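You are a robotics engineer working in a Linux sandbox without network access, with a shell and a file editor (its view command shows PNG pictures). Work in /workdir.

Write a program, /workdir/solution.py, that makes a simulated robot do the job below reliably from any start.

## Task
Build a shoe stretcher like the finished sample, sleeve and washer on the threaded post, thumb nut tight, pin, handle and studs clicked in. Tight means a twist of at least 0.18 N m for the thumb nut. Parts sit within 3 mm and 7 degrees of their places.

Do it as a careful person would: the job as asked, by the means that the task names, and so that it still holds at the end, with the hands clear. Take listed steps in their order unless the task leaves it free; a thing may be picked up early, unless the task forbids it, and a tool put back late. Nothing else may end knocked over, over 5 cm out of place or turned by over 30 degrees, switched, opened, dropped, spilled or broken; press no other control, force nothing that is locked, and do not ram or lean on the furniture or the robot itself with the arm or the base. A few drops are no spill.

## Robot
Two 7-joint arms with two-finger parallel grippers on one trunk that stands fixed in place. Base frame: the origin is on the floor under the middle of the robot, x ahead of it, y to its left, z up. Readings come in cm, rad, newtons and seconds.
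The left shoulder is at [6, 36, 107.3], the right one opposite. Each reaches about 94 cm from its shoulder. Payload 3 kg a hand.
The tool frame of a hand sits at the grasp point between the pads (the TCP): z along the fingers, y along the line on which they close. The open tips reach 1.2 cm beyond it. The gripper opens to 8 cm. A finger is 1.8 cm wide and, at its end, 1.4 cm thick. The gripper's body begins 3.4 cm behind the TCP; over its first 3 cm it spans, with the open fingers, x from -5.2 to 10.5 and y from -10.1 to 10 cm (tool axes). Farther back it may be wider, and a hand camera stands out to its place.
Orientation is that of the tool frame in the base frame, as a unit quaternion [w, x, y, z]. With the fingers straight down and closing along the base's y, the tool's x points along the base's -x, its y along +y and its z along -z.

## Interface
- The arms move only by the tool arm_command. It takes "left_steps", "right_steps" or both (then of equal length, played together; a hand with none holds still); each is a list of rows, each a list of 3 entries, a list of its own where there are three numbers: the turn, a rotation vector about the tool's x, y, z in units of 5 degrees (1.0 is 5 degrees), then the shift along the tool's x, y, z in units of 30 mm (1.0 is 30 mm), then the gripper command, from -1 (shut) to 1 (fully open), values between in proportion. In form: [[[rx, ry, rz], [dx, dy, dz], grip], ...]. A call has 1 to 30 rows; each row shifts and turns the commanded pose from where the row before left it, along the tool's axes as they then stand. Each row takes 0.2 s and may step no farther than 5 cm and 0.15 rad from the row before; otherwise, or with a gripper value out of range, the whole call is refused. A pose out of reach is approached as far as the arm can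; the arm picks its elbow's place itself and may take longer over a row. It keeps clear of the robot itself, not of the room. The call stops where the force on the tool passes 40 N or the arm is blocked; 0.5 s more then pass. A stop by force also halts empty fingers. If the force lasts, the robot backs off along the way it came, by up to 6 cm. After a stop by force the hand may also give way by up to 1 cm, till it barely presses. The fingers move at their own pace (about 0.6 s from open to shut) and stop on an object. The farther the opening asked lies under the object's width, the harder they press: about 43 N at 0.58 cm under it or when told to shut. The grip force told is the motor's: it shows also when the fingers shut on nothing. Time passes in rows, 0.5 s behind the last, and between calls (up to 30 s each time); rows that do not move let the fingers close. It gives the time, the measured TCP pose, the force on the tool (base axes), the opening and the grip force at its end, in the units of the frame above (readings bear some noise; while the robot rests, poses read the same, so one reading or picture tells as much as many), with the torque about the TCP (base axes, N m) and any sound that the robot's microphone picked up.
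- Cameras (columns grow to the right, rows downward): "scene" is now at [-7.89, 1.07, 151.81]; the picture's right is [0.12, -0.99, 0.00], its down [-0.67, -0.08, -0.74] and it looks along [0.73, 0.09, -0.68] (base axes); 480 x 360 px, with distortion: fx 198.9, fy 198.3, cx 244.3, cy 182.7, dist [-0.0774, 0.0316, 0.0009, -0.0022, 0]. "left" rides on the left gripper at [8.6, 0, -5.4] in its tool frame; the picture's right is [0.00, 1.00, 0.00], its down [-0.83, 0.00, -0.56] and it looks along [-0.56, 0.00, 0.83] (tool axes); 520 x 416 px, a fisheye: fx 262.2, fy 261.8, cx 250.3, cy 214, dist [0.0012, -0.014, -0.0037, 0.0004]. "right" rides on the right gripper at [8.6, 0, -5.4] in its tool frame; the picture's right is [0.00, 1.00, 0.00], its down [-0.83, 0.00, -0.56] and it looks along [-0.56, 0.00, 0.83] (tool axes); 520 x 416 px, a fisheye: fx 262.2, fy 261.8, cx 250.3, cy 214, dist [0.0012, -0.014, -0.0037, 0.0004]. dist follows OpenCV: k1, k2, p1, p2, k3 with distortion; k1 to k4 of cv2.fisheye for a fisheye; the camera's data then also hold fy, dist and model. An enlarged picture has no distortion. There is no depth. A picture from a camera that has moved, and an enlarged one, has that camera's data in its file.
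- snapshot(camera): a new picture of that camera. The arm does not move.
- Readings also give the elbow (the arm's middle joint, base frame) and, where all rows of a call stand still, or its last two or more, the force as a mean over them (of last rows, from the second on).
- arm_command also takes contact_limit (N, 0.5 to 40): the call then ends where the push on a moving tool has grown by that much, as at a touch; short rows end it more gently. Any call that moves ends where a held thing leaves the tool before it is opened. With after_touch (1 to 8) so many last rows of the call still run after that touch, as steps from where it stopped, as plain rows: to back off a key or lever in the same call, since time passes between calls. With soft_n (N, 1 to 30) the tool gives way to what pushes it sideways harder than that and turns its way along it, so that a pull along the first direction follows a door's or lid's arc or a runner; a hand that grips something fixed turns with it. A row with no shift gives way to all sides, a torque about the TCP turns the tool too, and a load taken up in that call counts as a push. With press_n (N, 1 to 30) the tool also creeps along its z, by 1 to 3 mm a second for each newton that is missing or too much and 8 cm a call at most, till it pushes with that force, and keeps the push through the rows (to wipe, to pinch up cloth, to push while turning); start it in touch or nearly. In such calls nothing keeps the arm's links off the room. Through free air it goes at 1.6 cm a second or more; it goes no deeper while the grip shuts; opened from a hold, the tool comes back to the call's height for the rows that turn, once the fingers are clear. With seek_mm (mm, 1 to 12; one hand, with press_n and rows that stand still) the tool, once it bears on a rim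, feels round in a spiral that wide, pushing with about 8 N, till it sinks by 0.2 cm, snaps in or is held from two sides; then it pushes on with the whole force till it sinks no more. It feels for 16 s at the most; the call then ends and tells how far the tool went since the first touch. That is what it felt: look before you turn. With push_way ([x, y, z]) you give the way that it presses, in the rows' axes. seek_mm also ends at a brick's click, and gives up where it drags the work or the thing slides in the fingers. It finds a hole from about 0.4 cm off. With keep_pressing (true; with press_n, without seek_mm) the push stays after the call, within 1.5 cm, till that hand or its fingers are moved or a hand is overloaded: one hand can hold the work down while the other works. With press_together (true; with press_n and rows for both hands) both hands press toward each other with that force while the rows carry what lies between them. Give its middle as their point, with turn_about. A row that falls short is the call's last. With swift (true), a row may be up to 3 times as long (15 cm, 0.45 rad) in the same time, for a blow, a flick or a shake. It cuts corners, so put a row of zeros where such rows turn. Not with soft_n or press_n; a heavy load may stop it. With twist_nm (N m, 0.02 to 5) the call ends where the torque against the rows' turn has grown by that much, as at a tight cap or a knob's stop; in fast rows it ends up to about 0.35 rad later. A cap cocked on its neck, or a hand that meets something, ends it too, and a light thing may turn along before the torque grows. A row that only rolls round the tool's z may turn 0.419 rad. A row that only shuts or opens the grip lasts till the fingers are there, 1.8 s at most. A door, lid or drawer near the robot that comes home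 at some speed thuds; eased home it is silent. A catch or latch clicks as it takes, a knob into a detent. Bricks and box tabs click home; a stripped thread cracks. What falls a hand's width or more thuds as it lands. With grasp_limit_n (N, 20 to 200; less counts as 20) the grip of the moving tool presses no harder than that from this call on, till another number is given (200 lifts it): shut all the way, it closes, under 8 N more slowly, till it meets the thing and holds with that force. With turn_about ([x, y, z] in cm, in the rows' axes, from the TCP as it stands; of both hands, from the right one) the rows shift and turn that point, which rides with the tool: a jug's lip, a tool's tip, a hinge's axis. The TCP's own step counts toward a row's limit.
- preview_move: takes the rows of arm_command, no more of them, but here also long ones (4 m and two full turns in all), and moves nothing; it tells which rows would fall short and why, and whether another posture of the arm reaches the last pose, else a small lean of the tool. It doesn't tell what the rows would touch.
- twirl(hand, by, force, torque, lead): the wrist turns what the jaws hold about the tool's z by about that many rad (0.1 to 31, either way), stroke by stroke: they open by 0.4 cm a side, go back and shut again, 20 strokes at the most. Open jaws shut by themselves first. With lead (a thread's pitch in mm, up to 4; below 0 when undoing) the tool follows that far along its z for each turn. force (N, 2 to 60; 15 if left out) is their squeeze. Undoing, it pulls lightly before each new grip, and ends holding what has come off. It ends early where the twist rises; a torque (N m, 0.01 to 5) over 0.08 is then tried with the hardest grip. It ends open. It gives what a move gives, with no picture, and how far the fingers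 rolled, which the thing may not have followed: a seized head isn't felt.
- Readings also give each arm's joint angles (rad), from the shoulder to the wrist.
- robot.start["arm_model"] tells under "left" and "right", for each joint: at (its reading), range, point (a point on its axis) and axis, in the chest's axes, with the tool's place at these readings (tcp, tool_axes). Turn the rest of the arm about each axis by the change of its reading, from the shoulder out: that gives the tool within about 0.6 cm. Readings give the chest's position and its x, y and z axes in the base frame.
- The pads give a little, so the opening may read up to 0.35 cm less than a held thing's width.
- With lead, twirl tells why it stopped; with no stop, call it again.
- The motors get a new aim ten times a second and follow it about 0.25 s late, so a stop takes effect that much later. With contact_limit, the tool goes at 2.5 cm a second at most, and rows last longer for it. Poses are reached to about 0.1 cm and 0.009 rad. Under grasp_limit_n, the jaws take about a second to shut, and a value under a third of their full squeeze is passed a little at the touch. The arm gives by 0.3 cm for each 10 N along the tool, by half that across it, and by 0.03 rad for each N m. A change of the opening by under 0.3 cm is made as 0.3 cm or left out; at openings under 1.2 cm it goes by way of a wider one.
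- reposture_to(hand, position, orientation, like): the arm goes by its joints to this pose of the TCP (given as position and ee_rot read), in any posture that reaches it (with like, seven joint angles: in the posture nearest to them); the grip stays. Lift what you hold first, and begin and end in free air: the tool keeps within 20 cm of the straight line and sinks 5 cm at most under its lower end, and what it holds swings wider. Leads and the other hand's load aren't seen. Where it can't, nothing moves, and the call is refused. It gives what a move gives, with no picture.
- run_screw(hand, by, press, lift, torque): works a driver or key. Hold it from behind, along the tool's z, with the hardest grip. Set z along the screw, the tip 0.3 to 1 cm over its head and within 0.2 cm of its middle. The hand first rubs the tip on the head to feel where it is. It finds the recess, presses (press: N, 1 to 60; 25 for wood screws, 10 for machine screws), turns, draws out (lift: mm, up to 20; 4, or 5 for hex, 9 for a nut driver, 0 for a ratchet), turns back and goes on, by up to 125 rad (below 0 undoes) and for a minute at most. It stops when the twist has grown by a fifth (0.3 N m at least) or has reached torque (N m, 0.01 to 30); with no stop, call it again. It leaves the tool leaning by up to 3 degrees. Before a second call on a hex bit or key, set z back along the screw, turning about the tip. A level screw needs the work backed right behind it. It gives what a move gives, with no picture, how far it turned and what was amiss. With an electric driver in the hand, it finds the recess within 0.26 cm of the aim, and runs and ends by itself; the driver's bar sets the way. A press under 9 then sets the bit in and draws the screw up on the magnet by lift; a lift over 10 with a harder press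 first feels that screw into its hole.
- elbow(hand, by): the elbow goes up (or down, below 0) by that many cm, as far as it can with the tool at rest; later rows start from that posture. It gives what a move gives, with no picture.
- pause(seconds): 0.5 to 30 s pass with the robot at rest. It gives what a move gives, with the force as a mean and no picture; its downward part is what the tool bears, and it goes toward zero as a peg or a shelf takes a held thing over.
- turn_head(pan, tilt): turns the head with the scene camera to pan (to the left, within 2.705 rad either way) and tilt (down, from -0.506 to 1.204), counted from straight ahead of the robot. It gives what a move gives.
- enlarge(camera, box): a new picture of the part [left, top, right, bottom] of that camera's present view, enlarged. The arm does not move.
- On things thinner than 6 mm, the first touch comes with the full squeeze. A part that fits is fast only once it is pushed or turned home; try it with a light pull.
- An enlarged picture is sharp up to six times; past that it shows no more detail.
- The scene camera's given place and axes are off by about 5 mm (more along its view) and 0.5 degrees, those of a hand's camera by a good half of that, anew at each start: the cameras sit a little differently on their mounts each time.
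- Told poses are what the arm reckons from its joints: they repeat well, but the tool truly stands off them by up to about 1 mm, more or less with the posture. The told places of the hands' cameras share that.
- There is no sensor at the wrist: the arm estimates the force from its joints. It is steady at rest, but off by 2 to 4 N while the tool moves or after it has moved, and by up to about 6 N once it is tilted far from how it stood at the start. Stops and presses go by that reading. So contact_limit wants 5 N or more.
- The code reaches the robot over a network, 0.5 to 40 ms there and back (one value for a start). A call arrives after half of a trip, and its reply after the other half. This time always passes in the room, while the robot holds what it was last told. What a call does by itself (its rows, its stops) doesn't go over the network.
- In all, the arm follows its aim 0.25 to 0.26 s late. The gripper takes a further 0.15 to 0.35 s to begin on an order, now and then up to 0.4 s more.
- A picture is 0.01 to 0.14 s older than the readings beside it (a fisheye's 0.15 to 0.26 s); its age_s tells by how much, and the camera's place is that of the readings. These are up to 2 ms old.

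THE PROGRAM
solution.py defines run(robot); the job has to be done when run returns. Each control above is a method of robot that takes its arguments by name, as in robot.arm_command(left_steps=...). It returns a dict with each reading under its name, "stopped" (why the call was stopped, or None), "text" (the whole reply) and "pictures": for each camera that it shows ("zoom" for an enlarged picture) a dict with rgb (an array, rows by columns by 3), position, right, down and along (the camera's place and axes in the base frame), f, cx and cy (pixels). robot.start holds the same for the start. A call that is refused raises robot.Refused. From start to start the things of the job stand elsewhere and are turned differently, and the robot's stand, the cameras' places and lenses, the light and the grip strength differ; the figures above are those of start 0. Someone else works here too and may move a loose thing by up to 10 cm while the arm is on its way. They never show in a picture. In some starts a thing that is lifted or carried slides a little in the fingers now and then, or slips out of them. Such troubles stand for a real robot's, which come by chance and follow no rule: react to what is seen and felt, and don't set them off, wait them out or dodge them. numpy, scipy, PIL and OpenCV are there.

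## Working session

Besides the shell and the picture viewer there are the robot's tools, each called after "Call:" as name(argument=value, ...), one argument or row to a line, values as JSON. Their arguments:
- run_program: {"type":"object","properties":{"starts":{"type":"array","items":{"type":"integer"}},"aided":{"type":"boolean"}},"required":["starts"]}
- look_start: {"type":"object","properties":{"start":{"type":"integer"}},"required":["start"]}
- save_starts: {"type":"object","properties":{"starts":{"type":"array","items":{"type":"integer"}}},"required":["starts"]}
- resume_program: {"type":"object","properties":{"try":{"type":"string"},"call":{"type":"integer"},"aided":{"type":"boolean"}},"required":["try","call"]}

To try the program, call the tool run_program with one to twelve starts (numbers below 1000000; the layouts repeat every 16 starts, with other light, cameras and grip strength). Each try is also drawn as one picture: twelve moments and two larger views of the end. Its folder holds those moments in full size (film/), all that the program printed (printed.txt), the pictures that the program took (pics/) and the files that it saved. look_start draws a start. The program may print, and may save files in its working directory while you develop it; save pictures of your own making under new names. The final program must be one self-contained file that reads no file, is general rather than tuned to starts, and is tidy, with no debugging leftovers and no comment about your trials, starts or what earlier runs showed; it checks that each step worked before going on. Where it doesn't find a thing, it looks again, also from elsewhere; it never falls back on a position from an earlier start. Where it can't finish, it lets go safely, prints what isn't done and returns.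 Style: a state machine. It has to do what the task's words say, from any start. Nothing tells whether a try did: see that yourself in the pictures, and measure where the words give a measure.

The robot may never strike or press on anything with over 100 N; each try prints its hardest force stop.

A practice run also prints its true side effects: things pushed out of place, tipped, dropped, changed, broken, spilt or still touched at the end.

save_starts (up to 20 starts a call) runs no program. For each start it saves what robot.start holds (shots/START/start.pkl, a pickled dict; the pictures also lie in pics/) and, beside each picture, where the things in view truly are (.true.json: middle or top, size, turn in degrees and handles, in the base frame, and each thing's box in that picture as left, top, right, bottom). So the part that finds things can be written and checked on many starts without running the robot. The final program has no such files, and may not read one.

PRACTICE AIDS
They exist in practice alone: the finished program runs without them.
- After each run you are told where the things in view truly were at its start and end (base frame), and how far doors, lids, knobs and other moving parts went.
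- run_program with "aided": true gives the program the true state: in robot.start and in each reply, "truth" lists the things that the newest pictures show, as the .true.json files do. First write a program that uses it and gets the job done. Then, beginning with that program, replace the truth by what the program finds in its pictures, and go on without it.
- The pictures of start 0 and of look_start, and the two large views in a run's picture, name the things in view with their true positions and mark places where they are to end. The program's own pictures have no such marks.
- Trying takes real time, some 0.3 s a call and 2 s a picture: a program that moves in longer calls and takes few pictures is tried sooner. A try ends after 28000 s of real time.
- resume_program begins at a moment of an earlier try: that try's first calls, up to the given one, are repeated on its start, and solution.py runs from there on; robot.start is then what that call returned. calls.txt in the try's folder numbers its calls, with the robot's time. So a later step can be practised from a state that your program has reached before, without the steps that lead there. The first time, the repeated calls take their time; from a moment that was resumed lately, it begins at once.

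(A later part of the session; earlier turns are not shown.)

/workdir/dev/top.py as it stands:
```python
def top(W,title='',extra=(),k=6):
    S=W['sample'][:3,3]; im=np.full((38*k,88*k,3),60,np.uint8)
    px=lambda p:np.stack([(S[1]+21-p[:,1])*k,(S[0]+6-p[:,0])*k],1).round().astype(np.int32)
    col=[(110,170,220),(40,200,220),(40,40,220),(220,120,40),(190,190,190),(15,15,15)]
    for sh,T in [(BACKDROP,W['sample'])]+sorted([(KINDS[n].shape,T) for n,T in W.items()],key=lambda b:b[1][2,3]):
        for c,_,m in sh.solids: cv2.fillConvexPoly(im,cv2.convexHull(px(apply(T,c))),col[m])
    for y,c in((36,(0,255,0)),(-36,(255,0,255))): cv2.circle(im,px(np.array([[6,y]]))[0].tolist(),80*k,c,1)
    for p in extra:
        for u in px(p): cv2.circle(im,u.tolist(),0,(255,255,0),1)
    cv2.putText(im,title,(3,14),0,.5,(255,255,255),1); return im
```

```bash
cd /workdir && cat src/80_job.py
```

```text
# ---------------------------------------------------------------- the job

ATTEMPTS = 12                 # moves and searches allowed for one part
SURVEY_SHIFTS = ((0, 0, 0), (-5, -9, -3), (-2, 8, 3), (-9, 0, 2))
# Where to try next, along the tool's x and y, when a part lands on a rim.
NUDGES = ((0, 0), (0.17, 0), (-0.17, 0), (0, 0.16), (0, -0.16), (0.33, 0), (-0.33, 0),
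          (0.18, 0.16), (-0.18, -0.16), (0.18, -0.16), (-0.18, 0.16))
TIGHT_TWIST, LEAST_TWIST = 0.35, 0.24


class Job:
    """The state machine. Each state is a method that returns the next one."""

    def __init__(self, robot):
        readings = dict(robot.start)
        self.arms = [Arm(robot, side, readings) for side in ("left", "right")]
        self.bench = Bench()
        self.planner = Planner(self.bench, self.arms)
        self.todo, self.attempts = list(PARTS), 0
        self.shifts = itertools.cycle(SURVEY_SHIFTS)
        self.move = None       # the move under way
        self.frame = None      # the frame's pose as the working hand last saw it
        self.seat = None       # where in the frame's axes the held part is to go
        self.helper = None     # the arm that holds the rail
        self.nut_tight = False

    def run(self):
        state = self.begin
        while state:
            note("==", state.__name__)  #DEV
            try:
                state = state()
            except Setback as setback:
                print(f"{state.__name__}: {setback}")
                note("SETBACK", setback)  #DEV
                self.attempts += 1
                state = self.recover if self.attempts < ATTEMPTS else self.finish

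    # ---- states

    def begin(self):
        for arm in self.arms:
            arm.calibrate()
        return self.find_sample

    def find_sample(self):
        """Looks from high up for the sample, which tells where the work lies."""
        self.work_with(self.arms[0])
        for y, x in itertools.product((18, 32, 4), (60, 46, 72)):
            self.arm.travel(pose((x, y, TABLE + 32)) @ DOWN, [])
            if Search(self.bench, [self.arm]).find("sample", 0.72):
                return self.survey
        raise Setback("the sample is not to be seen")

    def survey(self):
        """Looks over the table with both hands, each time from other places."""
        bench, shift = self.bench, next(self.shifts)
        for arm in sorted(self.arms, key=lambda arm: arm is not self.arm):
            x, y, z = bench.lying["sample"][:3, 3] + (-14, -1.5 if arm.side == "left" else -45.5, 24)
            arm.opening = WIDEST
            arm.travel(pose(np.add((min(x, 76), y, z), shift)) @ DOWN, bench.bodies())
            if not arm.calibrated:
                arm.calibrate()
        missing = Search(bench, self.arms).renew()
        needed = KINDS if bench.extent is None and self.attempts < 2 else ("frame", self.todo[0])
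        if lacking := [name for name in missing if name in needed]:
            raise Setback("not found: " + ", ".join(lacking))
        if bench.extent is None:
            bench.measure_extent()
            self.planner.choose_site()
        return self.choose

    def choose(self):
        self.attempts += 1
        if not self.todo or self.attempts > ATTEMPTS:
            return self.finish
        part = self.todo[0]
        if part not in self.bench.lying and part not in self.bench.fitted:
            return self.survey
        move = self.planner.next_move(part)
        if move is None:
            raise Setback(f"there is no way to put the {part} on")
        self.move = move
        note("plan", move.name, move.arm.side, "grasp", next((i for i, g in enumerate(self.kind.grasps) if g is move.grasp), -1), "cost 0", "to", move.goal and move.goal[0][:3, 3])  #DEV
        self.work_with(move.arm)
        return self.fetch

    def fetch(self):
        """Looks closely at a thing and takes hold of it."""
        name, arm, grasp, expected, goal = self.move
        bench, points = self.bench, apply(expected, KINDS[name].shape.points[::3])
        arm.opening = grasp.width and self.free_opening(expected @ grasp.tool, grasp.width)
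        hover = arm.lifted(expected @ grasp.tool, points[:, 2].max() + 0.8)
        pictures = self.observe(hover, self.frame_points(expected, 5.0) if name in bench.fitted else points)
        if name in bench.fitted:
            self.seat = nearest(pose(self.kind.seat) @ self.kind.alike, inverse(bench.lying["frame"]) @ expected)
            self.locate_frame(pictures, points.mean(0))
        seen = self.locate(name, expected, pictures)
        if apart(seen @ grasp.tool, expected @ grasp.tool)[0] > 0.8:
            return self.choose
        self.move = self.move._replace(origin=seen)
        if not grasp.width:
            return self.drag
        self.take(seen)
        if name in bench.fitted:
            return self.steady if name == "nut" else self.insert if self.kind.way[2] else self.slide
        return self.present if goal is None else self.set_down

    def drag(self):
        """Slides a part that cannot be gripped to a freer place, under the shut fingertips."""
        name, arm, grasp, origin, (goal, _) = self.move
        arm.settle(raised(origin @ grasp.tool, 0.6), 0.08)
        arm.feel(raised(origin @ grasp.tool, -0.4))
        arm.bear_down(7, arm.pose, arm.pose, pose((goal - origin)[:3, 3] * (1, 1, 0)) @ arm.pose, step=0.35)
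        arm.move(arm.lifted(arm.pose, CLEAR), step=1.2)
        self.bench.lying[name] = goal
        return self.survey

    def set_down(self):
        let_go, resting = self.move.goal
        self.put(let_go)
        self.bench.lying[self.move.name] = resting
        if self.move.name == "frame":
            self.planner.site = None
        self.locate(self.move.name, resting, [self.arm.zoom(apply(resting, self.kind.shape.corners))])
        return self.choose

    def present(self):
        """Brings the held part to the frame and looks closely at both."""
        kind, arm = self.kind, self.arm
        self.frame = self.bench.lying["frame"]
        self.seat = self.planner.seat_for(self.move.name, arm)
        entrance = self.frame @ kind.before_seat(kind.entry / 2)
        hover = arm.lifted(self.tool_at(kind.entry + 1.0), TABLE + 0.4)
        self.locate_frame(self.observe(hover, self.frame_points(entrance, 4.5)), entrance[:3, 3])
        self.look_in_hand(0.03)
        return self.insert if kind.way[2] else self.slide

    def insert(self):
        """Lowers the held part onto its pegs or into its hole."""
        kind, arm = self.kind, self.arm
        self.bench.fit(self.move.name, self.seat)
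        for nudge in NUDGES:
            aside = pose(nudge @ np.array([np.cross(Z, arm.pose[:3, 1]), arm.pose[:3, 1]]))
            arm.settle(aside @ self.tool_at(min(self.way_left, kind.entry + 0.25)))
            depth = self.free_depth()
            note("  aligned", (inverse(self.frame @ self.seat) @ arm.pose @ arm.hold.pose)[:3, 3], "depth %.2f" % depth)  #DEV
            arm.feel(aside @ self.tool_at(depth - 0.05))
            note("  down", (inverse(self.frame @ self.seat) @ arm.pose @ arm.hold.pose)[:3, 3], arm.force)  #DEV
            if self.way_left < kind.loose + 0.1:
                return self.press if can_press(kind, arm.pose, self.seat) else self.release
            arm.let_up()
            arm.move(raised(arm.pose, 0.35), step=0.3)
            self.look_in_hand(0.03)
        raise Setback(f"the {self.move.name} does not go on")

    def slide(self):
        """Pushes the held part along the rail up to the stop, just above the table."""
        arm = self.arm
        self.bench.fit(self.move.name, self.seat)
        arm.settle(raised(self.tool_at(min(self.way_left, self.kind.entry + 0.4)), 0.05))
        for lift in (0.05, 0.15, -0.02):
            arm.feel(raised(self.tool_at(-0.25), lift), step=0.35)
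            note("  slid", (inverse(self.frame @ self.seat) @ arm.pose @ arm.hold.pose)[:3, 3], arm.force)  #DEV
            if self.way_left < 0.05:
                return self.release
        raise Setback(f"the {self.move.name} does not slide home")

    def press(self):
        """Presses the held part in till it clicks."""
        for force in (16, 25):
            self.arm.bear_down(force, *[self.arm.pose] * 8)
            note("  pressed", force, "%.2f" % self.way_left, self.arm.force)  #DEV
            if self.fastened:
                break
        self.arm.let_up()
        return self.release if self.fastened else self.push

    def push(self):
        """Pushes a part in with shut fingertips, where it slid in the grip."""
        arm = self.arm
        self.let_go()
        arm.grip(0)
        tip = (0.85 * np.clip(-8 * arm.pose[2, 0], -1, 1), 0, 1.2)
        top = apply(self.frame @ self.seat, Z * (self.kind.shape.high[2] - 0.1))
        target = pose(top - apply(arm.pose, tip)) @ arm.pose
        arm.settle(raised(target, min(arm.pose[2, 3] - target[2, 3], 1.5)))
        arm.feel(target)
        arm.bear_down(29, *[arm.pose] * 10)
        arm.let_up()
        arm.move(arm.lifted(arm.pose, CLEAR))
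        return self.check

    def steady(self):
        """The other hand takes hold of the rail's end, so that the frame cannot turn."""
        bench, site = self.bench, self.bench.lying["frame"]
        helper = self.helper = self.planner.nut_arms(site)[1]
        grasp = RAIL_HOLDS[self.planner.rail_costs(site, bench.bodies("frame")).argmin()]
        helper.opening = grasp.width + ROOMY
        helper.travel(raised(site @ grasp.tool, 2.2), bench.bodies() + [(TURNING_ROOM, site)])
        picture = helper.zoom(self.frame_points(helper.pose, 8.0))
        fit = Fit([(picture, assembly("nut"), picture.hand + bench.bodies("frame"))], site,
                  helper.pose[:3, 3], freedom((0.3, 0.3, 0.03), (0.1, 0.1, 1.5)))
        note("  rail sup %.2f seen %.2f" % (fit.support, fit.seen), (fit.pose @ grasp.tool - site @ grasp.tool)[:3, 3])  #DEV
        show("rail", fit.sights, fit.pose)  #DEV
        tool = (fit.pose if fit.support > 0.5 else site) @ grasp.tool
        helper.settle(raised(tool, 1.4), 0.08)
        helper.settle(tool, 0.08)
        helper.grip(0)
        if abs(helper.gap - grasp.width) > 0.4:
            raise Setback("the fingers did not close on the rail")
        return self.tighten

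    def tighten(self):
        """Starts the nut on its thread, runs it down and measures how tight it is."""
        arm, start = self.arm, self.arm.pose
        arm.bear_down(8, *[arm.pose] * 3)
        arm.bear_down(8, arm.pose @ turn(Z * np.pi / 2), twist_nm=TIGHT_TWIST)
        arm.let_up()
        self.grip_nut_anew(start)
        heights = []
        while not self.nut_tight:
            heights.append(self.way_left)
            note("  nut left %.2f" % self.way_left, "frame", self.frame[:3, 3], "%.1f" % np.degrees(yaw_of(self.frame)), "tcp", arm.pose[:3, 3])  #DEV
            if len(heights) > 12 or (len(heights) > 3 and heights[-1] > max(heights[-3] - 0.1, 0.2)):
                raise Setback("the nut does not go down")
            arm.hold = None
            arm.call("twirl", hand=arm.side, by=4 * np.pi, lead=1.0, force=20, torque=TIGHT_TWIST)
            note("  twirled", arm.pose[:3, 3], "%.0f" % np.degrees(yaw_of(arm.pose @ inverse(start))), arm.gap)  #DEV
            self.grip_nut_anew(start)
            if self.way_left < 0.2:
                self.nut_tight = self.nut_twist() > LEAST_TWIST
                self.grip_nut_anew(start)
        self.free_helper()
        return self.release

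    def release(self):
        self.let_go()
        return self.check if self.fastened else self.choose

    def check(self):
        """Sees whether the part sits where it belongs."""
        name, kind = self.move.name, self.kind
        expected = self.frame @ self.seat
        pictures = [self.arm.zoom(self.frame_points(expected @ pose(kind.shape.middle), 6.0))]
        self.locate_frame(pictures, expected[:3, 3])
        expected = self.frame @ self.seat
        seen = self.locate(name, expected, pictures, kind.leeway(
            expected, 0.04 + 0.2 * np.abs(kind.way), (0.7, 0.7, 12 if name == "nut" else 2), self.frame))
        left = kind.way_left(inverse(self.frame) @ seen)
        askew = apart(seen, expected)[1] if kind.turns < 12 else angle_between(seen[:3, 2], Z)
        note("CHECK", name, "left %.2f askew %.1f" % (left, np.degrees(askew)), self.fastened)  #DEV
        if left < 0.2 and askew < np.radians(5.5) and self.fastened:
            self.bench.fit(name, self.seat)
            self.todo.remove(name)
            self.attempts = 0
            for arm in self.arms:
                arm.heard = ""
        return self.choose

    def recover(self):
        self.free_hand()
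        return self.survey if "sample" in self.bench.lying else self.find_sample

    def finish(self):
        with contextlib.suppress(Setback):
            self.free_hand()
        for arm in sorted(self.arms, key=lambda arm: arm is not self.arm):
            with contextlib.suppress(Setback):
                arm.travel(arm.parking, self.bench.bodies())
        print("Not done: " + ", ".join(self.todo) if self.todo else "The shoe stretcher is built.")

    # ---- the move under way

    @property
    def kind(self):
        return KINDS[self.move.name]

    @property
    def way_left(self):
        return self.kind.way_left(inverse(self.frame) @ self.arm.pose @ self.arm.hold.pose)

    @property
    def fastened(self):
        if self.kind.fastening == "click":
            return any(word in arm.heard for arm in self.arms for word in ("snap", "click"))
        return self.kind.fastening is None or self.nut_tight

    def tool_at(self, distance):
        """The tool's pose that has the held part at a distance before its seat."""
        return (self.frame @ pose(np.multiply(self.kind.way, distance)) @ self.seat
                @ inverse(self.arm.hold.pose))

    def free_depth(self):
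        """How near to its seat the hand can bring the held part."""
        depths, bodies = np.linspace(0, self.kind.loose, 7), self.bench.bodies(self.move.name)
        tools = np.array([self.tool_at(depth - 0.1) for depth in depths])
        blocked = clashes(spread(tools, HAND_POINTS), bodies, 0.3)
        for opening in (self.arm.gap + 0.2, self.arm.gap + TIGHT):
            blocked |= fingers_clash(tools, np.full(7, opening), bodies)
        return depths[min(blocked.sum(), 6)]

    def free_opening(self, tool, width):
        """The widest useful opening for which the fingers have room."""
        openings = width + np.array([TIGHT, 0.7, 1.0, ROOMY])
        blocked = fingers_clash(np.array([raised(tool, 0.15)] * 4), openings + 0.3,
                                self.bench.bodies(self.move.name))
        return min(openings[max(3 - blocked.sum(), 0)], WIDEST)

    # ---- looking

    def frame_points(self, place, reach):
        """Points on the frame and its parts near a place."""
        points = np.vstack([apply(T, shape.points[::3])
                            for shape, T in placed(self.frame, self.bench.group("frame"))])
        return points[np.linalg.norm(points[:, :2] - place[:2, 3], axis=1) < reach]

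    def vantage(self, hover, points):
        """A pose near another from which the camera sees the points well, at a new angle."""
        arm, middle = self.arm, points.mean(0)
        tools = np.array([pose(shift) @ arm.lifted(hover, CLEAR)
                          for shift in lathe([(3, 0), (6, 0), (9, 0)], sides=8)])
        tools = tools[np.isfinite(strain(arm, tools))
                      & ~clashes(spread(tools, HAND_POINTS), self.bench.bodies(), 2.0)]

        def worth(T):
            picture = arm.aim(arm.lens, T)
            sight = picture.camera[:3, 3] - middle
            parallax = angle_between(sight, (hover @ arm.mount)[:3, 3] - middle)
            return shown(picture, points[::3], []) ** 2 * (min(parallax, 0.7) + unit(sight)[2])

        return max(tools, key=worth, default=arm.lifted(hover, CLEAR))

    def observe(self, hover, points):
        """Goes to a pose by way of a second view, with a picture of the points from each."""
        pictures = []
        for T in (self.vantage(hover, points), hover):
            self.arm.travel(T, self.bench.bodies(self.move.name if self.arm.hold else None))
            pictures.append(self.arm.zoom(points))
        return pictures

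    def locate(self, name, expected, pictures, usual=None):
        """Finds a thing near where it is expected, and notes it on the bench."""
        bench, kind = self.bench, KINDS[name]
        sights = [(picture, bench.group(name), picture.hand + bench.bodies(name)) for picture in pictures]
        if usual is None:
            usual = (kind.leeway(expected, 0.2, 3) if name in bench.fitted
                     else kind.resting_leeway(expected, 0.3, 0.1))
        fit = best_fit(sights, expected, apply(expected, kind.shape.middle), usual,
                       kind.leeway(expected, 0.6, min(7, 30 / kind.shape.radius)))
        note("  see", name, "sup %.2f seen %.2f" % (fit.support, fit.seen), fit.pose[:3, 3], "moved", (fit.pose - expected)[:3, 3], np.degrees(rotvec(fit.pose @ inverse(expected))).round(1))  #DEV
        show("see_" + name, sights, fit.pose)  #DEV
        if fit.support < 0.52:
            bench.unfit(name, expected)
            raise Setback(f"the {name} is not where it was expected")
        if name in bench.fitted:
            bench.fit(name, inverse(self.frame) @ fit.pose)
        else:
            bench.record(name, fit.pose, expected)
        return fit.pose

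    def locate_frame(self, pictures, pivot):
        """Finds the frame, with the parts that are done, near where it last was."""
        bench, kind, expected = self.bench, KINDS["frame"], self.bench.lying["frame"]
        others = bench.bodies("frame", self.move.name)
        if self.move.name in bench.fitted:
            others.append((self.kind.shape, bench.place_of(self.move.name)))
        sights = [(picture, assembly(self.todo[0]), picture.hand + picture.load + others)
                  for picture in pictures]
        guess = expected if len(pictures) > 1 else self.frame
        rise = 0.1 if len(pictures) > 1 else 0.01
        fit = best_fit(sights, guess, pivot, kind.leeway(guess, (0.25, 0.25, rise), (0.15, 0.15, 1.5)),
                       kind.leeway(guess, (0.9, 0.9, rise), (0.15, 0.15, 7)))
        note("  frame sup %.2f seen %.2f" % (fit.support, fit.seen), fit.pose[:3, 3], "moved", (fit.pose - guess)[:3, 3], np.degrees(rotvec(fit.pose @ inverse(guess))).round(1))  #DEV
        show("frame", sights, fit.pose)  #DEV
        if fit.support < 0.48:
            raise Setback("the frame is not where it was")
        self.frame = fit.pose
        bench.lying["frame"] = flat(*fit.pose[:2, 3], TABLE, yaw_of(fit.pose))

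    def look_in_hand(self, doubt):
        """Sees how the held thing sits in the fingers; it may have slid."""
        arm, kind, hold = self.arm, self.kind, self.arm.hold
        picture = arm.zoom(apply(arm.pose @ hold.pose, kind.shape.corners), margin=16)
        tool, guess = picture.tool, picture.tool @ hold.pose
        sights = [(picture, hold.group, picture.hand + self.bench.bodies(self.move.name))]
        fit = best_fit(sights, guess, apply(tool, Z * PAD_MIDDLE),
                       kind.leeway(guess, (doubt, doubt, 0.03), 20 * doubt, tool),
                       kind.leeway(guess, (0.35, 0.08, 0.35), (2, 8, 3), tool))
        note("  in hand sup %.2f seen %.2f" % (fit.support, fit.seen), "moved", (inverse(tool) @ fit.pose - hold.pose)[:3, 3], np.degrees(rotvec(inverse(tool) @ fit.pose @ inverse(hold.pose))).round(1), "gap", arm.gap)  #DEV
        show("hand", sights, fit.pose)  #DEV
        if fit.support < 0.42:
            raise Setback(f"the {self.move.name} does not sit in the fingers as it should")
        hold.pose = inverse(tool) @ fit.pose

    # ---- handling

    def work_with(self, arm):
        """Gets the other arm out of the way."""
        for other in self.arms:
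            if other is not arm and apart(other.pose, other.parking)[0] > 3:
                other.travel(other.parking, self.bench.bodies())
        self.arm = arm

    def take(self, place):
        """Comes down on a thing and grips it."""
        arm, grasp = self.arm, self.move.grasp
        tool = place @ grasp.tool
        arm.settle(raised(tool, arm.pose[2, 3] - tool[2, 3]), 0.08)
        arm.feel(raised(tool, -0.15 * grasp.shallow), step=0.15 if grasp.shallow else 0.3)
        if arm.pose[2, 3] > tool[2, 3] + 0.3:
            raise Setback(f"the fingers met something above the {self.move.name}")
        self.close_on(place)
        self.look_in_hand(0.08)

    def close_on(self, place):
        """Shuts the fingers, which centre the thing and square it between them."""
        arm, grasp = self.arm, self.move.grasp
        arm.grip(0)
        if not -0.55 < arm.gap - grasp.width < 0.4 or arm.gap < 0.15:
            raise Setback(f"the fingers did not close on the {self.move.name}")
        off = inverse(arm.pose) @ place @ grasp.tool
        note("  closed, off", off[:3, 3], "gap", arm.gap, "of", grasp.width, arm.readings[arm.side + "_finger_force"])  #DEV
        arm.hold = Hold(self.bench.group(self.move.name), pose(off[:3, 3] * (1, 0, 1))
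                        @ turn(rotvec(off) * Y) @ inverse(grasp.tool), arm.gap)

    def put(self, place):
        """Sets the held thing down gently and lets go."""
        arm = self.arm
        above = max(TABLE + 3.0 - apply(place, self.kind.shape.corners)[:, 2].min(), 1.0)
        arm.travel(raised(place, above) @ inverse(arm.hold.pose), self.bench.bodies(self.move.name))
        with contextlib.suppress(Setback):
            self.look_in_hand(0.03)
        tool = place @ inverse(arm.hold.pose)
        arm.settle(raised(tool, above - 0.4))
        arm.feel(raised(tool, -0.05), step=0.2)
        self.let_go()

    def let_go(self):
        """Opens the fingers as far as there is room and draws the hand up."""
        arm = self.arm
        arm.hold = None
        arm.grip(self.free_opening(arm.pose, arm.gap + 0.08))
        arm.move(arm.lifted(arm.pose, CLEAR), step=1.2)

    def free_helper(self):
        helper, self.helper = self.helper, None
        if helper:
            helper.grip(RAIL_HOLDS[0].width + ROOMY)
            helper.travel(helper.parking, self.bench.bodies())

    def free_hand(self):
        """Empties the working hand safely and raises it."""
        arm = self.arm
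        self.free_helper()
        if arm.hold:
            name, origin = self.move.name, self.move.origin
            engaged = name in self.bench.fitted and self.way_left < self.kind.entry - 0.3
            if not engaged and apart(arm.pose @ arm.hold.pose, origin)[0] > 0.5:
                self.bench.unfit(name, origin)
                self.put(origin)
        if arm.opening == 0:
            self.let_go()
        arm.move(arm.lifted(arm.pose, CLEAR), step=1.2)

    # ---- the nut

    def nut_twist(self):
        """Turns the nut on a little and gives the twist that it holds. The torque reading
        shifts with every move of the arm, so it is set against that with the fingers opened."""
        arm = self.arm
        arm.move(arm.pose @ turn(Z * np.pi / 6), spin=0.05, twist_nm=TIGHT_TWIST + 0.1)
        loaded, gap = arm.torque[2], arm.gap
        arm.hold = None
        arm.grip(self.move.grasp.width + ROOMY)
        note("  twist %.2f" % (loaded - arm.torque[2]), "gap", gap)  #DEV
        return loaded - arm.torque[2]

    def grip_nut_anew(self, start):
        """Opens, rolls the hand back, sees how far down the nut is and grips it by two flats."""
        arm, grasp = self.arm, self.move.grasp
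        arm.hold = None
        arm.grip(grasp.width + ROOMY)
        felt = inverse(self.frame) @ arm.pose @ inverse(grasp.tool)
        arm.move(pose((*start[:2, 3], arm.pose[2, 3] + 0.3), start[:3, :3]))
        pictures = [arm.zoom(self.frame_points(self.frame, 3.5))]
        self.locate_frame(pictures, self.frame[:3, 3])
        expected = self.frame @ flat(0, 0, felt[2, 3], yaw_of(felt))
        seen = self.locate("nut", expected, pictures, freedom((0.02, 0.02, 0.2), (0.3, 0.3, 10)))
        level = flat(*seen[:2, 3], max(seen[2, 3], self.frame[2, 3] + self.kind.seat[2]), yaw_of(seen))
        place = nearest(level @ self.kind.alike, start @ inverse(grasp.tool))
        arm.settle(place @ grasp.tool, 0.06)
        self.close_on(place)


def run(robot):
    Job(robot).run()
```

```bash
cd /workdir && cat dev/ed.py dev/hooks.py build.py; cat dev/brief.py; ls dev runs | head -120
```

```text
import re
P={k:'/workdir/src/'+v for k,v in dict(G='10_geometry.py',SH='20_shapes.py',PT='25_parts.py',V='30_vision.py',S='32_search.py',CH='35_chain.py',C='38_clearance.py',A='40_arm.py',B='50_bench.py',PL='60_planner.py',J='80_job.py').items()}
globals().update(P)
def sub(f,a,b):
    s=open(f).read(); assert s.count(a)==1,(f,s.count(a),a); open(f,'w').write(s.replace(a,b))
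def fn(f,name,new):
    """replace a whole def (method or function); new='' deletes"""
    s=open(f).read(); ms=list(re.finditer(r'^( *)def %s\('%name,s,re.M)); assert len(ms)==1,(name,len(ms)); m=ms[0]
    e=re.compile(r'\n\n+(?= {0,%d}\S)|\n*\Z'%len(m[1])).search(s,m.end())
    open(f,'w').write(s[:m.start()]+new.strip('\n')+s[e.start():] if new else s[:m.start()]+s[e.end():])
import pickle, time, traceback
np.set_printoptions(precision=2, suppress=True, linewidth=200)
_LOG=[]; _N=[0]; _T=[0]; _LINES=[]; _S=[0]
def note(*a):
    _LINES.append('[%d %.0fs] '%(_N[0],_T[0])+' '.join(str(x) for x in a))
def show(name,sights,T):
    ims=[]
    for pic,bodies,others in sights:
        im=pic.rgb[...,::-1].astype(np.uint8).copy()
        for u in Outline(pic,placed(T,bodies),others,spacing=5).pixels:
            x,y=np.round(u).astype(int); im[y,x]=(0,255,0); im[y,x+1]=(0,255,0)
        ims.append(cv2.resize(im,(520,520)))
    cv2.imwrite('o_%03d_%s.jpg'%(_N[0],name.replace(' ','')),np.hstack(ims),[1,92])
class Spy:
    def __init__(s,r): s.r=r; s.start=r.start; s.Refused=r.Refused; s.truth={}; s.keep(r.start); _LOG.append(('start',{},s.pack(r.start))); s.last=''
    def keep(s,o):
        for t in o.get('truth',[]): s.truth[t['name']]=t
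    def pack(s,o): return dict(o,pictures={c:dict(p,rgb=cv2.imencode('.jpg',p['rgb'],[1,97])[1]) for c,p in o.get('pictures',{}).items()})
    def __getattr__(s,n):
        def f(**k):
            _N[0]+=1
            try: o=getattr(s.r,n)(**k)
            except s.Refused as e: note('REFUSED',n,e); _LOG.append((n,k,str(e))); raise
            _LOG.append((n,k,s.pack(o))); s.keep(o); _T[0]=o.get('time',_T[0])
            if n not in('enlarge','snapshot','preview_move'):
                x=[l.split(';')[0].replace('the force on the tool changed by as much as was asked','touch') for l in o['text'].split('\n') if not l.startswith(('time','left_','right_','chest','head','stops so far')) and 'joints allow' not in l]
                if x: note('  >',' | '.join(x))
            return o
        return f
_run=run
def run(robot):
    t=time.time()
    try: _run(Spy(robot))
    except Exception: note(traceback.format_exc()); print(traceback.format_exc()[-600:])
    note('real %.0f s, cpu %.0f s'%(time.time()-t,time.process_time()))
    open('notes.txt','w').write('\n'.join(_LINES)+'\n'); pickle.dump(_LOG,open('log.pkl','wb')); print(_LINES[-1])
"""build.py final | dev [extra files]"""
import glob,sys,re
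src=''.join(open(f).read() for f in sorted(glob.glob('/workdir/src/*.py')))
if sys.argv[1]=='final':
    src=''.join(l for l in src.splitlines(True) if '#DEV' not in l).rstrip()+'\n'
else:
    src+=''.join(open(f).read() for f in sys.argv[2:]+['/workdir/dev/hooks.py'])
compile(src,'solution.py','exec')
open('/workdir/solution.py','w').write(src); print(len(src.splitlines()),'lines')
# static check: undefined globals, unused definitions, unknown attributes
import symtable,builtins,ast,re as _re
_s=open('/workdir/solution.py').read(); _t=symtable.symtable(_s,'s','exec'); _g={x.get_name() for x in _t.get_symbols() if x.is_assigned() or x.is_imported()}|set(dir(builtins))
def _w(t):
    for x in t.get_symbols():
        if x.is_global() and x.is_referenced() and x.get_name() not in _g: print('UNDEFINED',x.get_name(),'in',t.get_name())
    for c in t.get_children(): _w(c)
_w(_t)
import numpy,cv2,itertools,functools,contextlib,scipy.spatial,time,pickle,traceback
_A=ast.parse(_s); _d=set()
for n in ast.walk(_A):
    if isinstance(n,(ast.FunctionDef,ast.ClassDef)): _d.add(n.name)
    elif isinstance(n,ast.Attribute) and isinstance(n.ctx,ast.Store): _d.add(n.attr)
    elif isinstance(n,ast.Name) and isinstance(n.ctx,ast.Store): _d.add(n.id)
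_k=set(_d)|set(' '.join(_re.findall(r'namedtuple\("\w+", "(.*?)"',_s)).split())|{'Refused','start','equations','simplices','neighbors'}
for o in(numpy,numpy.ndarray,numpy.linalg,numpy.random,numpy.add,cv2,itertools,functools,contextlib,scipy.spatial.transform.Rotation,dict,list,set,str,time,pickle,traceback,sys.stdout): _k|=set(dir(o))
_u={n.attr for n in ast.walk(_A) if isinstance(n,ast.Attribute)}-_k-{'_replace'}
if _u: print('UNKNOWN ATTR',_u)
_u=[n for n in _d if len(_re.findall(r'\b%s\b'%n,_s))==1 and not n.startswith('_')]
if _u: print('unused',_u)
"""brief.py run... : one line a move"""
import sys,re
for r in sys.argv[1:]:
    print('---',r); line=''
    for l in open('/workdir/runs/%s/notes.txt'%r):
        m=re.match(r'\[(\d+) (\d+)s\] +(.*)',l)
        if not m: print(l.rstrip()); continue
        n,t,x=m.groups(); f=re.findall(r'-?\d+\.?\d*',x)
        if x.startswith('plan'):
            print(line); line='%s %ss %s'%(n,t,re.sub(r' grasp | cost ',':',x[5:]).replace(' to None','').replace(' left:',' L').replace(' right:',' R')); line=re.sub(r' to \[ *(\S+) +(\S+).*',lambda m:'>%.0f,%.0f'%(float(m[1]),float(m[2])),line)
        elif x.startswith('see'): line+=' s%s'%f[0][1:]
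        elif x.startswith('frame sup'): line+=' f%s'%f[0][1:]
        elif x.startswith('in hand'): line+=' h%s'%f[0][1:]+('!' if max(abs(float(v)) for v in f[2:5])>.2 else '')
        elif x.startswith(('down','slid')): line+=' D%s'%f[2 if x[0]=='d' else 1]
        elif x.startswith('pressed'): line+=' P%s'%f[0]
        elif x.startswith('wide'): line+=' W'
        elif x.startswith('twist'): line+=' T%s'%f[0]
        elif x.startswith('CHECK'): line+=' => %s/%s'%(f[0],f[1])
        elif x.startswith('SETBACK'): line+=' !!'+x[8:]+'@'+n
        elif 'passed its limit' in x: line+=' FORCE@'+n
        elif 'heard' in x: line+=' ('+x.split('heard: ')[1][:20]+')'
        elif x.startswith('real'): line+=' | %ss '%t+x
    print(line)
dev:
am5.py
base.py
brief.py
bundle.py
calls.py
core.py
ed.py
ex1.py
ex2.py
ex3.py
ex4.py
ex5.py
ex6.py
fing.pkl
fingers.py
fit5.py
hooks.py
logs.py
mock.py
mocks.sh
models.py
mont.py
mount.py
o5.pkl
old_solution.py
ortho0.py
par.json
px.py
px1.py
px2.py
px3.py
replay.py
stuck.py
t_chain.py
t_col.py
t_search.py
top.py
ts.sh
worlds.py
x_nut.py

runs:
002_start1
003_start5
004_start5
005_start6
006_start5
007_start5
008_start0
008_start2
008_start3
008_start4
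008_start6
008_start9
009_start5
010_start5
011_start5
012_start5
013_start5
014_start5
015_start5
016_start5
017_start5
018_start5
019_start5
020_start1
020_start4
020_start5
020_start7
021_start1
021_start5
021_start7
021_start8
022_start0
022_start14
022_start7
022_start8
023_start0
023_start13
023_start2
023_start3
023_start6
023_start8
024_start0
024_start13
024_start2
024_start3
024_start6
024_start8
```

```bash
cd /workdir && cat dev/mock.py dev/logs.py dev/core.py; cat dev/stuck.py | head -40
```

```text
"""Kinematic mock: perfect sight, no physics. mock.py [-v] layouts (>=16: jittered)"""
exec(open('/workdir/dev/core.py').read())
V='-v' in sys.argv; OUT=[]
np.set_printoptions(precision=1)
ST=['']
def note(*a):
    if a[0]=='==': ST[0]=a[1]
    if V and not str(a[0]).startswith(('==','  ','CHECK')): print(*a)
    if a[0]=='plan': OUT.append('%s:%s%d%s%.0s'%(a[1].replace('right ','R').replace('left ','L')[:5],a[2][0].upper(),a[4],'' if a[7] is None else '>%.0f,%.0f'%tuple(a[7][:2]),a[5][5:]))
    if a[0]=='SETBACK': OUT.append('!!'+str(a[1]))
    if str(a[0]).startswith('site here'): OUT.append(a[0])
def show(*a): pass
exec(open('/workdir/dev/worlds.py').read()); exec(open('/workdir/dev/top.py').read())
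class Robot:
    class Refused(Exception): pass
    def __init__(s,k):
        s.start=pickle.load(open('/workdir/shots/%d/start.pkl'%(k%16),'rb')); s.W=world(k) if k<16 else jitter(k); s.t=0; s.bad=set()
    def arm_command(s,**k):
        j=s.job; a=j.arms[0] if 'left_steps' in k else j.arms[1]; T=a.pose; q=a.joints; rows=k[a.side+'_steps']; path=[]
        for r,d,g in rows:
            assert np.linalg.norm(d)*3<5 and np.radians(np.linalg.norm(r)*5)<(.419 if np.abs(r[:2]+d).max()<1e-6 else .15),(r,d)
            T=T@pose(np.array(d)*3)@turn(np.radians(r)*5); path.append(T)
        path=np.array(path)
        for P in path[::-1][::4][::-1]:
            (q,),(e,)=a.chain.solve([P],[q])
            if e<0:
                s.bad.add('reach %s %s %s'%(a.side[0],j.move and j.move.name,ST[0]))
                if V: print('reach',ST[0],P[:3,3],P[:3,2],q)
        if V and len(path)>8: print('   ',ST[0],a.side,T[:3,3],T[:3,2],q)
        oth=[(KINDS[n].shape,P) for n,P in s.W.items() if not(j.move and n==j.move.name)]+[(BACKDROP,s.W['sample'])]
        if clashes(spread(path,HAND_POINTS),oth,.2).any(): s.bad.add('HAND %s %s %s'%(j.move and j.move.name,ST[0],[n for n,P in s.W.items() if clashes(spread(path,HAND_POINTS),[(KINDS[n].shape,P)],.2).any()]))
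        if a.gap!=1.4 and fingers_clash(path,np.full(len(path),a.gap),oth,margin=-.1).any(): s.bad.add('FINGER %s %s %s'%(j.move and j.move.name,ST[0],[n for n,P in s.W.items() if n!=j.move.name and fingers_clash(path,np.full(len(path),a.gap),[(KINDS[n].shape,P)],margin=-.1).any()]))
        s.t+=.5+.2*len(rows); x,y,z,w=Rotation.from_matrix(T[:3,:3]).as_quat(); gap=(g+1)*4 if g>-1 else 1.4 if a is j.helper else j.move.grasp.width
        if a.hold: s.W[j.move.name]=T@a.hold.pose
        return {a.side+'_position':T[:3,3],a.side+'_ee_rot':[w,x,y,z],a.side+'_joint angles':q,a.side+'_finger_gap':gap,'stopped':None,'text':'heard: snap' if 'press_n' in k else ''}
Arm.calibrate=lambda s:None
Arm.snapshot=lambda s:Picture(s.robot.start['pictures'][s.side])
Arm.zoom=lambda s,*a,**k:None
Search.__init__=lambda s,b,a:s.__dict__.update(bench=b,W=a[0].robot.W)
def _find(s,n,bar,last=None): s.bench.lying[n]=s.W[n]; return True
Search.find=_find
def _loc(s,n,e,p,u=None):
    s.arm.robot.W[n]=e
    if n in s.bench.fitted: s.bench.fit(n,inverse(s.frame)@e)
    return e
Job.locate=_loc; Job.look_in_hand=lambda s,d:None
Job.locate_frame=lambda s,p,v:setattr(s,'frame',s.bench.lying['frame'])
def tighten(s): s.nut_tight=True; s.free_helper(); return s.release
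Job.tighten=tighten
class Fit:
    def __init__(s,*a): s.support=s.seen=0; s.pose=SAME; s.sights=[]
class _P: hand=[]
Arm.zoom=lambda s,*a,**k:_P
ATTEMPTS=7
def recover(s):
    pickle.dump((s.bench.lying,s.bench.fitted,s.bench.extent,s.planner.site,s.todo),open('/tmp/stuck%d.pkl'%k,'wb')); return None
Job.recover=recover
import io
for k in [int(a) for a in sys.argv[1:] if a[0]!='-']:
    R=Robot(k); R.job=Job(R); OUT.clear(); t=time.time()
    with contextlib.redirect_stdout(sys.stdout if V else io.StringIO()): R.job.run()
    o=[x for i,x in enumerate(OUT) if x not in OUT[:i]]
    if '-q' in sys.argv: o=[x for x in o if '>' in x or '!' in x or 'site' in x]
    print(k,'TODO %s'%R.job.todo[:1] if R.job.todo else 'ok','%.0fs cpu %.0f'%(R.t,time.time()-t),R.bad or '',' '.join(o),flush=True)
exec(open('/workdir/dev/core.py').read())
def note(*a): pass
def show(*a): pass
def load(r): return pickle.load(open('/workdir/runs/%s/log.pkl'%r,'rb'))
def pic_at(L,i,cam=None):
    n,k,o=L[i]; d=o['pictures'][cam or ('zoom' if n=='enlarge' else k['camera'])]
    return Picture(dict(d,rgb=cv2.imdecode(d['rgb'],1)))
def truth_at(L,i):
    t={}
    for n,k,o in L[:i+1]:
        if not isinstance(o,str):
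            for x in o.get('truth',[]): t[x['name']]=x
    return t
import glob,pickle,json,sys,os,time
for _f in sorted(glob.glob('/workdir/src/*.py')): exec(compile(open(_f).read(),_f,'exec'))
def draw(pic,bodies,others=(),im=None,k=1,col=(0,255,0)):
    if im is None: im=cv2.resize(pic.rgb[...,::-1].astype(np.uint8),None,fx=k,fy=k,interpolation=cv2.INTER_CUBIC)
    o=Outline(pic,bodies,others,spacing=4/k)
    for u in o.pixels:
        x,y=np.round((u+0.5)*k-0.5).astype(int); im[y,x]=col
        if k>1: im[y:y+2,x:x+2]=col
    return im
def tile(ims,cols,size,out='/workdir/pics/m.png'):
    ims=[cv2.resize(i,None,fx=size/max(i.shape[:2]),fy=size/max(i.shape[:2]),interpolation=cv2.INTER_AREA) for i in ims]
    H=max(i.shape[0] for i in ims); W=max(i.shape[1] for i in ims)
    M=np.zeros(((len(ims)+cols-1)//cols*H,cols*W,3),np.uint8)
    for i,im in enumerate(ims): M[i//cols*H:i//cols*H+im.shape[0],i%cols*W:i%cols*W+im.shape[1]]=im
    cv2.imwrite(out,M)
np.set_printoptions(precision=3,suppress=True,linewidth=170)
"""stuck.py k [name]: why the planner is stuck"""
exec(open('/workdir/dev/core.py').read())
def note(*a): pass
def show(*a): pass
exec(open('/workdir/dev/worlds.py').read()); exec(open('/workdir/dev/top.py').read())
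np.set_printoptions(precision=1)
def stuck(k):
    st=pickle.load(open('/workdir/shots/%d/start.pkl'%(k%16),'rb')); arms=[Arm(None,s,st) for s in('left','right')]
    b=Bench(); p=Planner(b,arms); b.lying,b.fitted,b.extent,p.site,todo=pickle.load(open('/tmp/stuck%d.pkl'%k,'rb')); return b,p,todo
def why(b,p,name,place,own=()):
    kind=KINDS[name]; named=[(n,[(KINDS[n].shape,T)]) for n,T in b.lying.items() if n!=name]+[('backdrop',[(BACKDROP,b.lying['sample'])]),('own',list(own))]; out={}
    for i,g in enumerate(kind.grasps):
        t=(place@g.tool)[None]; r=[]
        if touches(apply(g.tool,HAND_POINTS),[(kind.shape,SAME)],.3).any(): r=['self']
        elif abs(t[0,2,1])>=.3 or t[0,2,2]>=-.2: r=['dir']
        elif fingers_clash(t,np.array([g.width+TIGHT]),[]) or clashes(spread(t,HAND_POINTS),[],.7): r=['table']
        else:
            r=['F:'+n for n,B in named if fingers_clash(t,np.array([g.width+TIGHT]),B)]+['H:'+n for n,B in named if clashes(spread(t,HAND_POINTS),B,.7)]
            r=r or ['ok '+''.join(a.side[0] for a in p.arms if np.isfinite(strain(a,t)[0]))]
        out.setdefault(','.join(r),[]).append(i)
    return out
if __name__=='__main__' and len(sys.argv)>1:
    b,p,todo=stuck(int(sys.argv[1])); n=sys.argv[2] if len(sys.argv)>2 else todo[0]; kind=KINDS[n]; site=p.frame_goal()
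    print(sys.argv[1],n,b.place_of(n)[:3,3],'site',site[:2,3],'blockers',p.in_the_way(n,site))
    print(' pick ok',[np.flatnonzero(np.isfinite(c)).tolist() for c in p.pick_costs(n).min(2)],'put ok',[np.flatnonzero(np.isfinite(c)).tolist() for c in p.goal_costs(n,site,b.bodies(n,'frame')).min(2)])
    for T in kind.alike[::max(1,kind.turns//4)]: print(' pick',why(b,p,n,b.place_of(n)@T))
    if kind.seat:
        for d in(0,kind.entry+1): print(' seat',d,why(b,p,n,site@kind.before_seat(d),placed(site,assembly(n))))
        print(' track',[m for m,T in b.lying.items() if m not in(n,'frame') and touches(track(n,site),[(KINDS[m].shape,T)],.4).any()],touches(track(n,site),[(BACKDROP,b.lying['sample'])],.4).any())
```

```bash
cd /workdir && for r in 024_start0 024_start2 024_start3 024_start13; do echo $r $(grep -E "nut left" runs/$r/notes.txt | awk '{print $5}' | tr '\n' ' '); done; grep -E "nut left|  >" runs/024_start2/notes.txt | sed -n 1,60p | cut -c1-190 | grep -A1 "nut left" | grep -v "^--" | head -40; cat dev/x_nut.py
```

```text
024_start0 0.55 0.34 0.13 -0.00 0.00 0.00 0.00 0.00 0.00 -0.00 -0.00 0.00 0.00 0.00 0.00 0.00 0.00 0.00 0.00 0.00 0.00 0.00 -0.00 0.00 0.00 -0.00 0.00 0.00 0.00 0.00 0.00 0.00 0.00 left
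024_start2 left 0.52 0.32 0.12 0.00 -0.00 -0.00 -0.00 -0.00 -0.00 -0.00 -0.00 -0.00 -0.00 left -0.00 -0.00 -0.00 -0.00 -0.00 -0.00 -0.00 -0.00 0.00 0.00 -0.00 -0.00 -0.00 left -0.00 left
024_start3 left 0.60 0.40 0.21 0.02 0.01 0.01 0.01 0.01 0.01 0.01 0.01 0.01 0.00 left 0.00 0.00 0.00 0.01 0.01 0.00 -0.00 0.00 0.00 0.00 -0.00 left
024_start13 left 0.53 0.32 0.13 0.00 0.00 0.00 0.00 left
[228 275s] plan nut left grasp 0 cost 0 to None
[265 326s]   nut left 0.52 frame [66.52  5.95 76.08] 5.7 tcp [66.47  5.89 81.92]
[266 377s]   > fingers rolled: 12.566 | strokes: 6
[272 383s]   nut left 0.32 frame [66.4   5.92 76.07] 5.9 tcp [66.42  5.93 81.78]
[273 434s]   > fingers rolled: 12.566 | strokes: 6
[291 453s]   nut left 0.12 frame [66.32  5.9  76.07] 6.5 tcp [66.4   5.92 81.47]
[292 506s]   > fingers rolled: 11.694 | strokes: 6 | stopped: the twist at the wrist rose to the torque asked for
[310 529s]   nut left 0.00 frame [66.35  5.86 76.06] 5.6 tcp [66.42  5.84 81.31]
[311 562s]   > fingers rolled: 2.793 | strokes: 5 | stopped: the twist at the wrist rose to the torque asked for
[328 581s]   nut left -0.00 frame [66.57  5.92 76.04] 5.4 tcp [66.62  5.91 81.38]
[329 609s]   > fingers rolled: 3.526 | strokes: 4 | stopped: the twist at the wrist rose to the torque asked for
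[346 625s]   nut left -0.00 frame [66.7   5.96 76.02] 4.8 tcp [66.74  5.9  81.32]
[347 653s]   > fingers rolled: 4.136 | strokes: 4 | stopped: the twist at the wrist rose to the torque asked for
[361 666s]   nut left -0.00 frame [66.86  6.   76.04] 4.1 tcp [66.84  5.99 81.37]
[362 733s]   > fingers rolled: 11.397 | strokes: 8
[377 750s]   nut left -0.00 frame [66.84  5.98 76.06] 3.8 tcp [66.83  5.97 81.39]
[378 791s]   > fingers rolled: 6.196 | strokes: 5 | stopped: the twist at the wrist rose to the torque asked for
[393 808s]   nut left -0.00 frame [66.9   6.   76.05] 3.6 tcp [66.94  5.99 81.35]
[394 827s]   > fingers rolled: 2.059 | strokes: 3 | stopped: the twist at the wrist rose to the torque asked for
[408 843s]   nut left -0.00 frame [66.93  6.01 76.06] 3.3 tcp [66.96  6.01 81.36]
[409 900s]   > fingers rolled: 5.637 | strokes: 9 | stopped: the arm has no room for the strokes
[423 917s]   nut left -0.00 frame [67.01  6.05 76.05] 2.9 tcp [67.01  5.98 81.33]
[424 972s]   > fingers rolled: 10.838 | strokes: 6 | stopped: the twist at the wrist rose to the torque asked for
[438 987s]   nut left -0.00 frame [67.15  6.06 76.04] 2.2 tcp [67.18  6.02 81.33]
[439 1047s]   > fingers rolled: 5.637 | strokes: 10
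[455 1066s]   nut left -0.00 frame [67.18  6.11 76.03] 2.0 tcp [67.21  6.08 81.31]
[475 1086s] plan nut left grasp 0 cost 0 to None
[497 1120s]   > stopped in row 2 (left hand): the torque grew by the amount asked
[507 1128s]   nut left -0.00 frame [67.23  6.09 76.02] 0.3 tcp [67.24  6.07 81.26]
[508 1143s]   > fingers rolled: 0.733 | strokes: 2 | stopped: the twist at the wrist rose to the torque asked for
[523 1156s]   nut left -0.00 frame [67.42  6.11 76.03] -0.3 tcp [67.45  6.09 81.39]
[524 1216s]   > fingers rolled: 12.566 | strokes: 6
[539 1232s]   nut left -0.00 frame [67.48  6.09 76.04] -0.6 tcp [67.5   6.13 81.37]
[540 1279s]   > fingers rolled: 5.48 | strokes: 6 | stopped: the twist at the wrist rose to the torque asked for
[559 1296s]   nut left -0.00 frame [67.47  6.07 76.04] -0.7 tcp [67.49  6.1  81.31]
[560 1369s]   > fingers rolled: 11.746 | strokes: 8 | stopped: the twist at the wrist rose to the torque asked for
[577 1386s]   nut left -0.00 frame [67.55  6.09 76.04] -1.1 tcp [67.59  6.12 81.4 ]
[578 1461s]   > fingers rolled: 11.746 | strokes: 8 | stopped: the twist at the wrist rose to the torque asked for
[592 1475s]   nut left -0.00 frame [67.63  6.12 76.04] -1.4 tcp [67.61  6.1  81.35]
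[593 1520s]   > fingers rolled: 5.463 | strokes: 6 | stopped: the twist at the wrist rose to the torque asked for
_fh=Job.free_helper
def _free(self):
    arm=self.arm
    if self.nut_tight and self.helper:
        start=arm.pose@turn(-Z*np.pi/6)
        for i in range(6):
            self.grip_nut_anew(start)
            tr=[(t['centre'][2],t['yaw']) for t in (arm.robot.truth['thumb nut'],arm.robot.truth['stretcher frame'])]
            arm.move(arm.pose @ turn(Z * np.pi / 6), spin=0.05)
            a,g=arm.torque[2],arm.gap; arm.call('pause',seconds=1.0); b=arm.torque[2]; arm.hold=None; arm.grip(4.1)
            note('OVER %.2f later %.2f gap %.2f'%(a-arm.torque[2],b-arm.torque[2],g),tr)
    _fh(self)
Job.free_helper=_free
_g=Job.grip_nut_anew
def _gn(self,start):
    _g(self,start); t=self.arm.robot.truth; note('TRUE',[(x['centre'],x['yaw'],x['tilt']) for x in (t['thumb nut'],t['stretcher frame'])])
```

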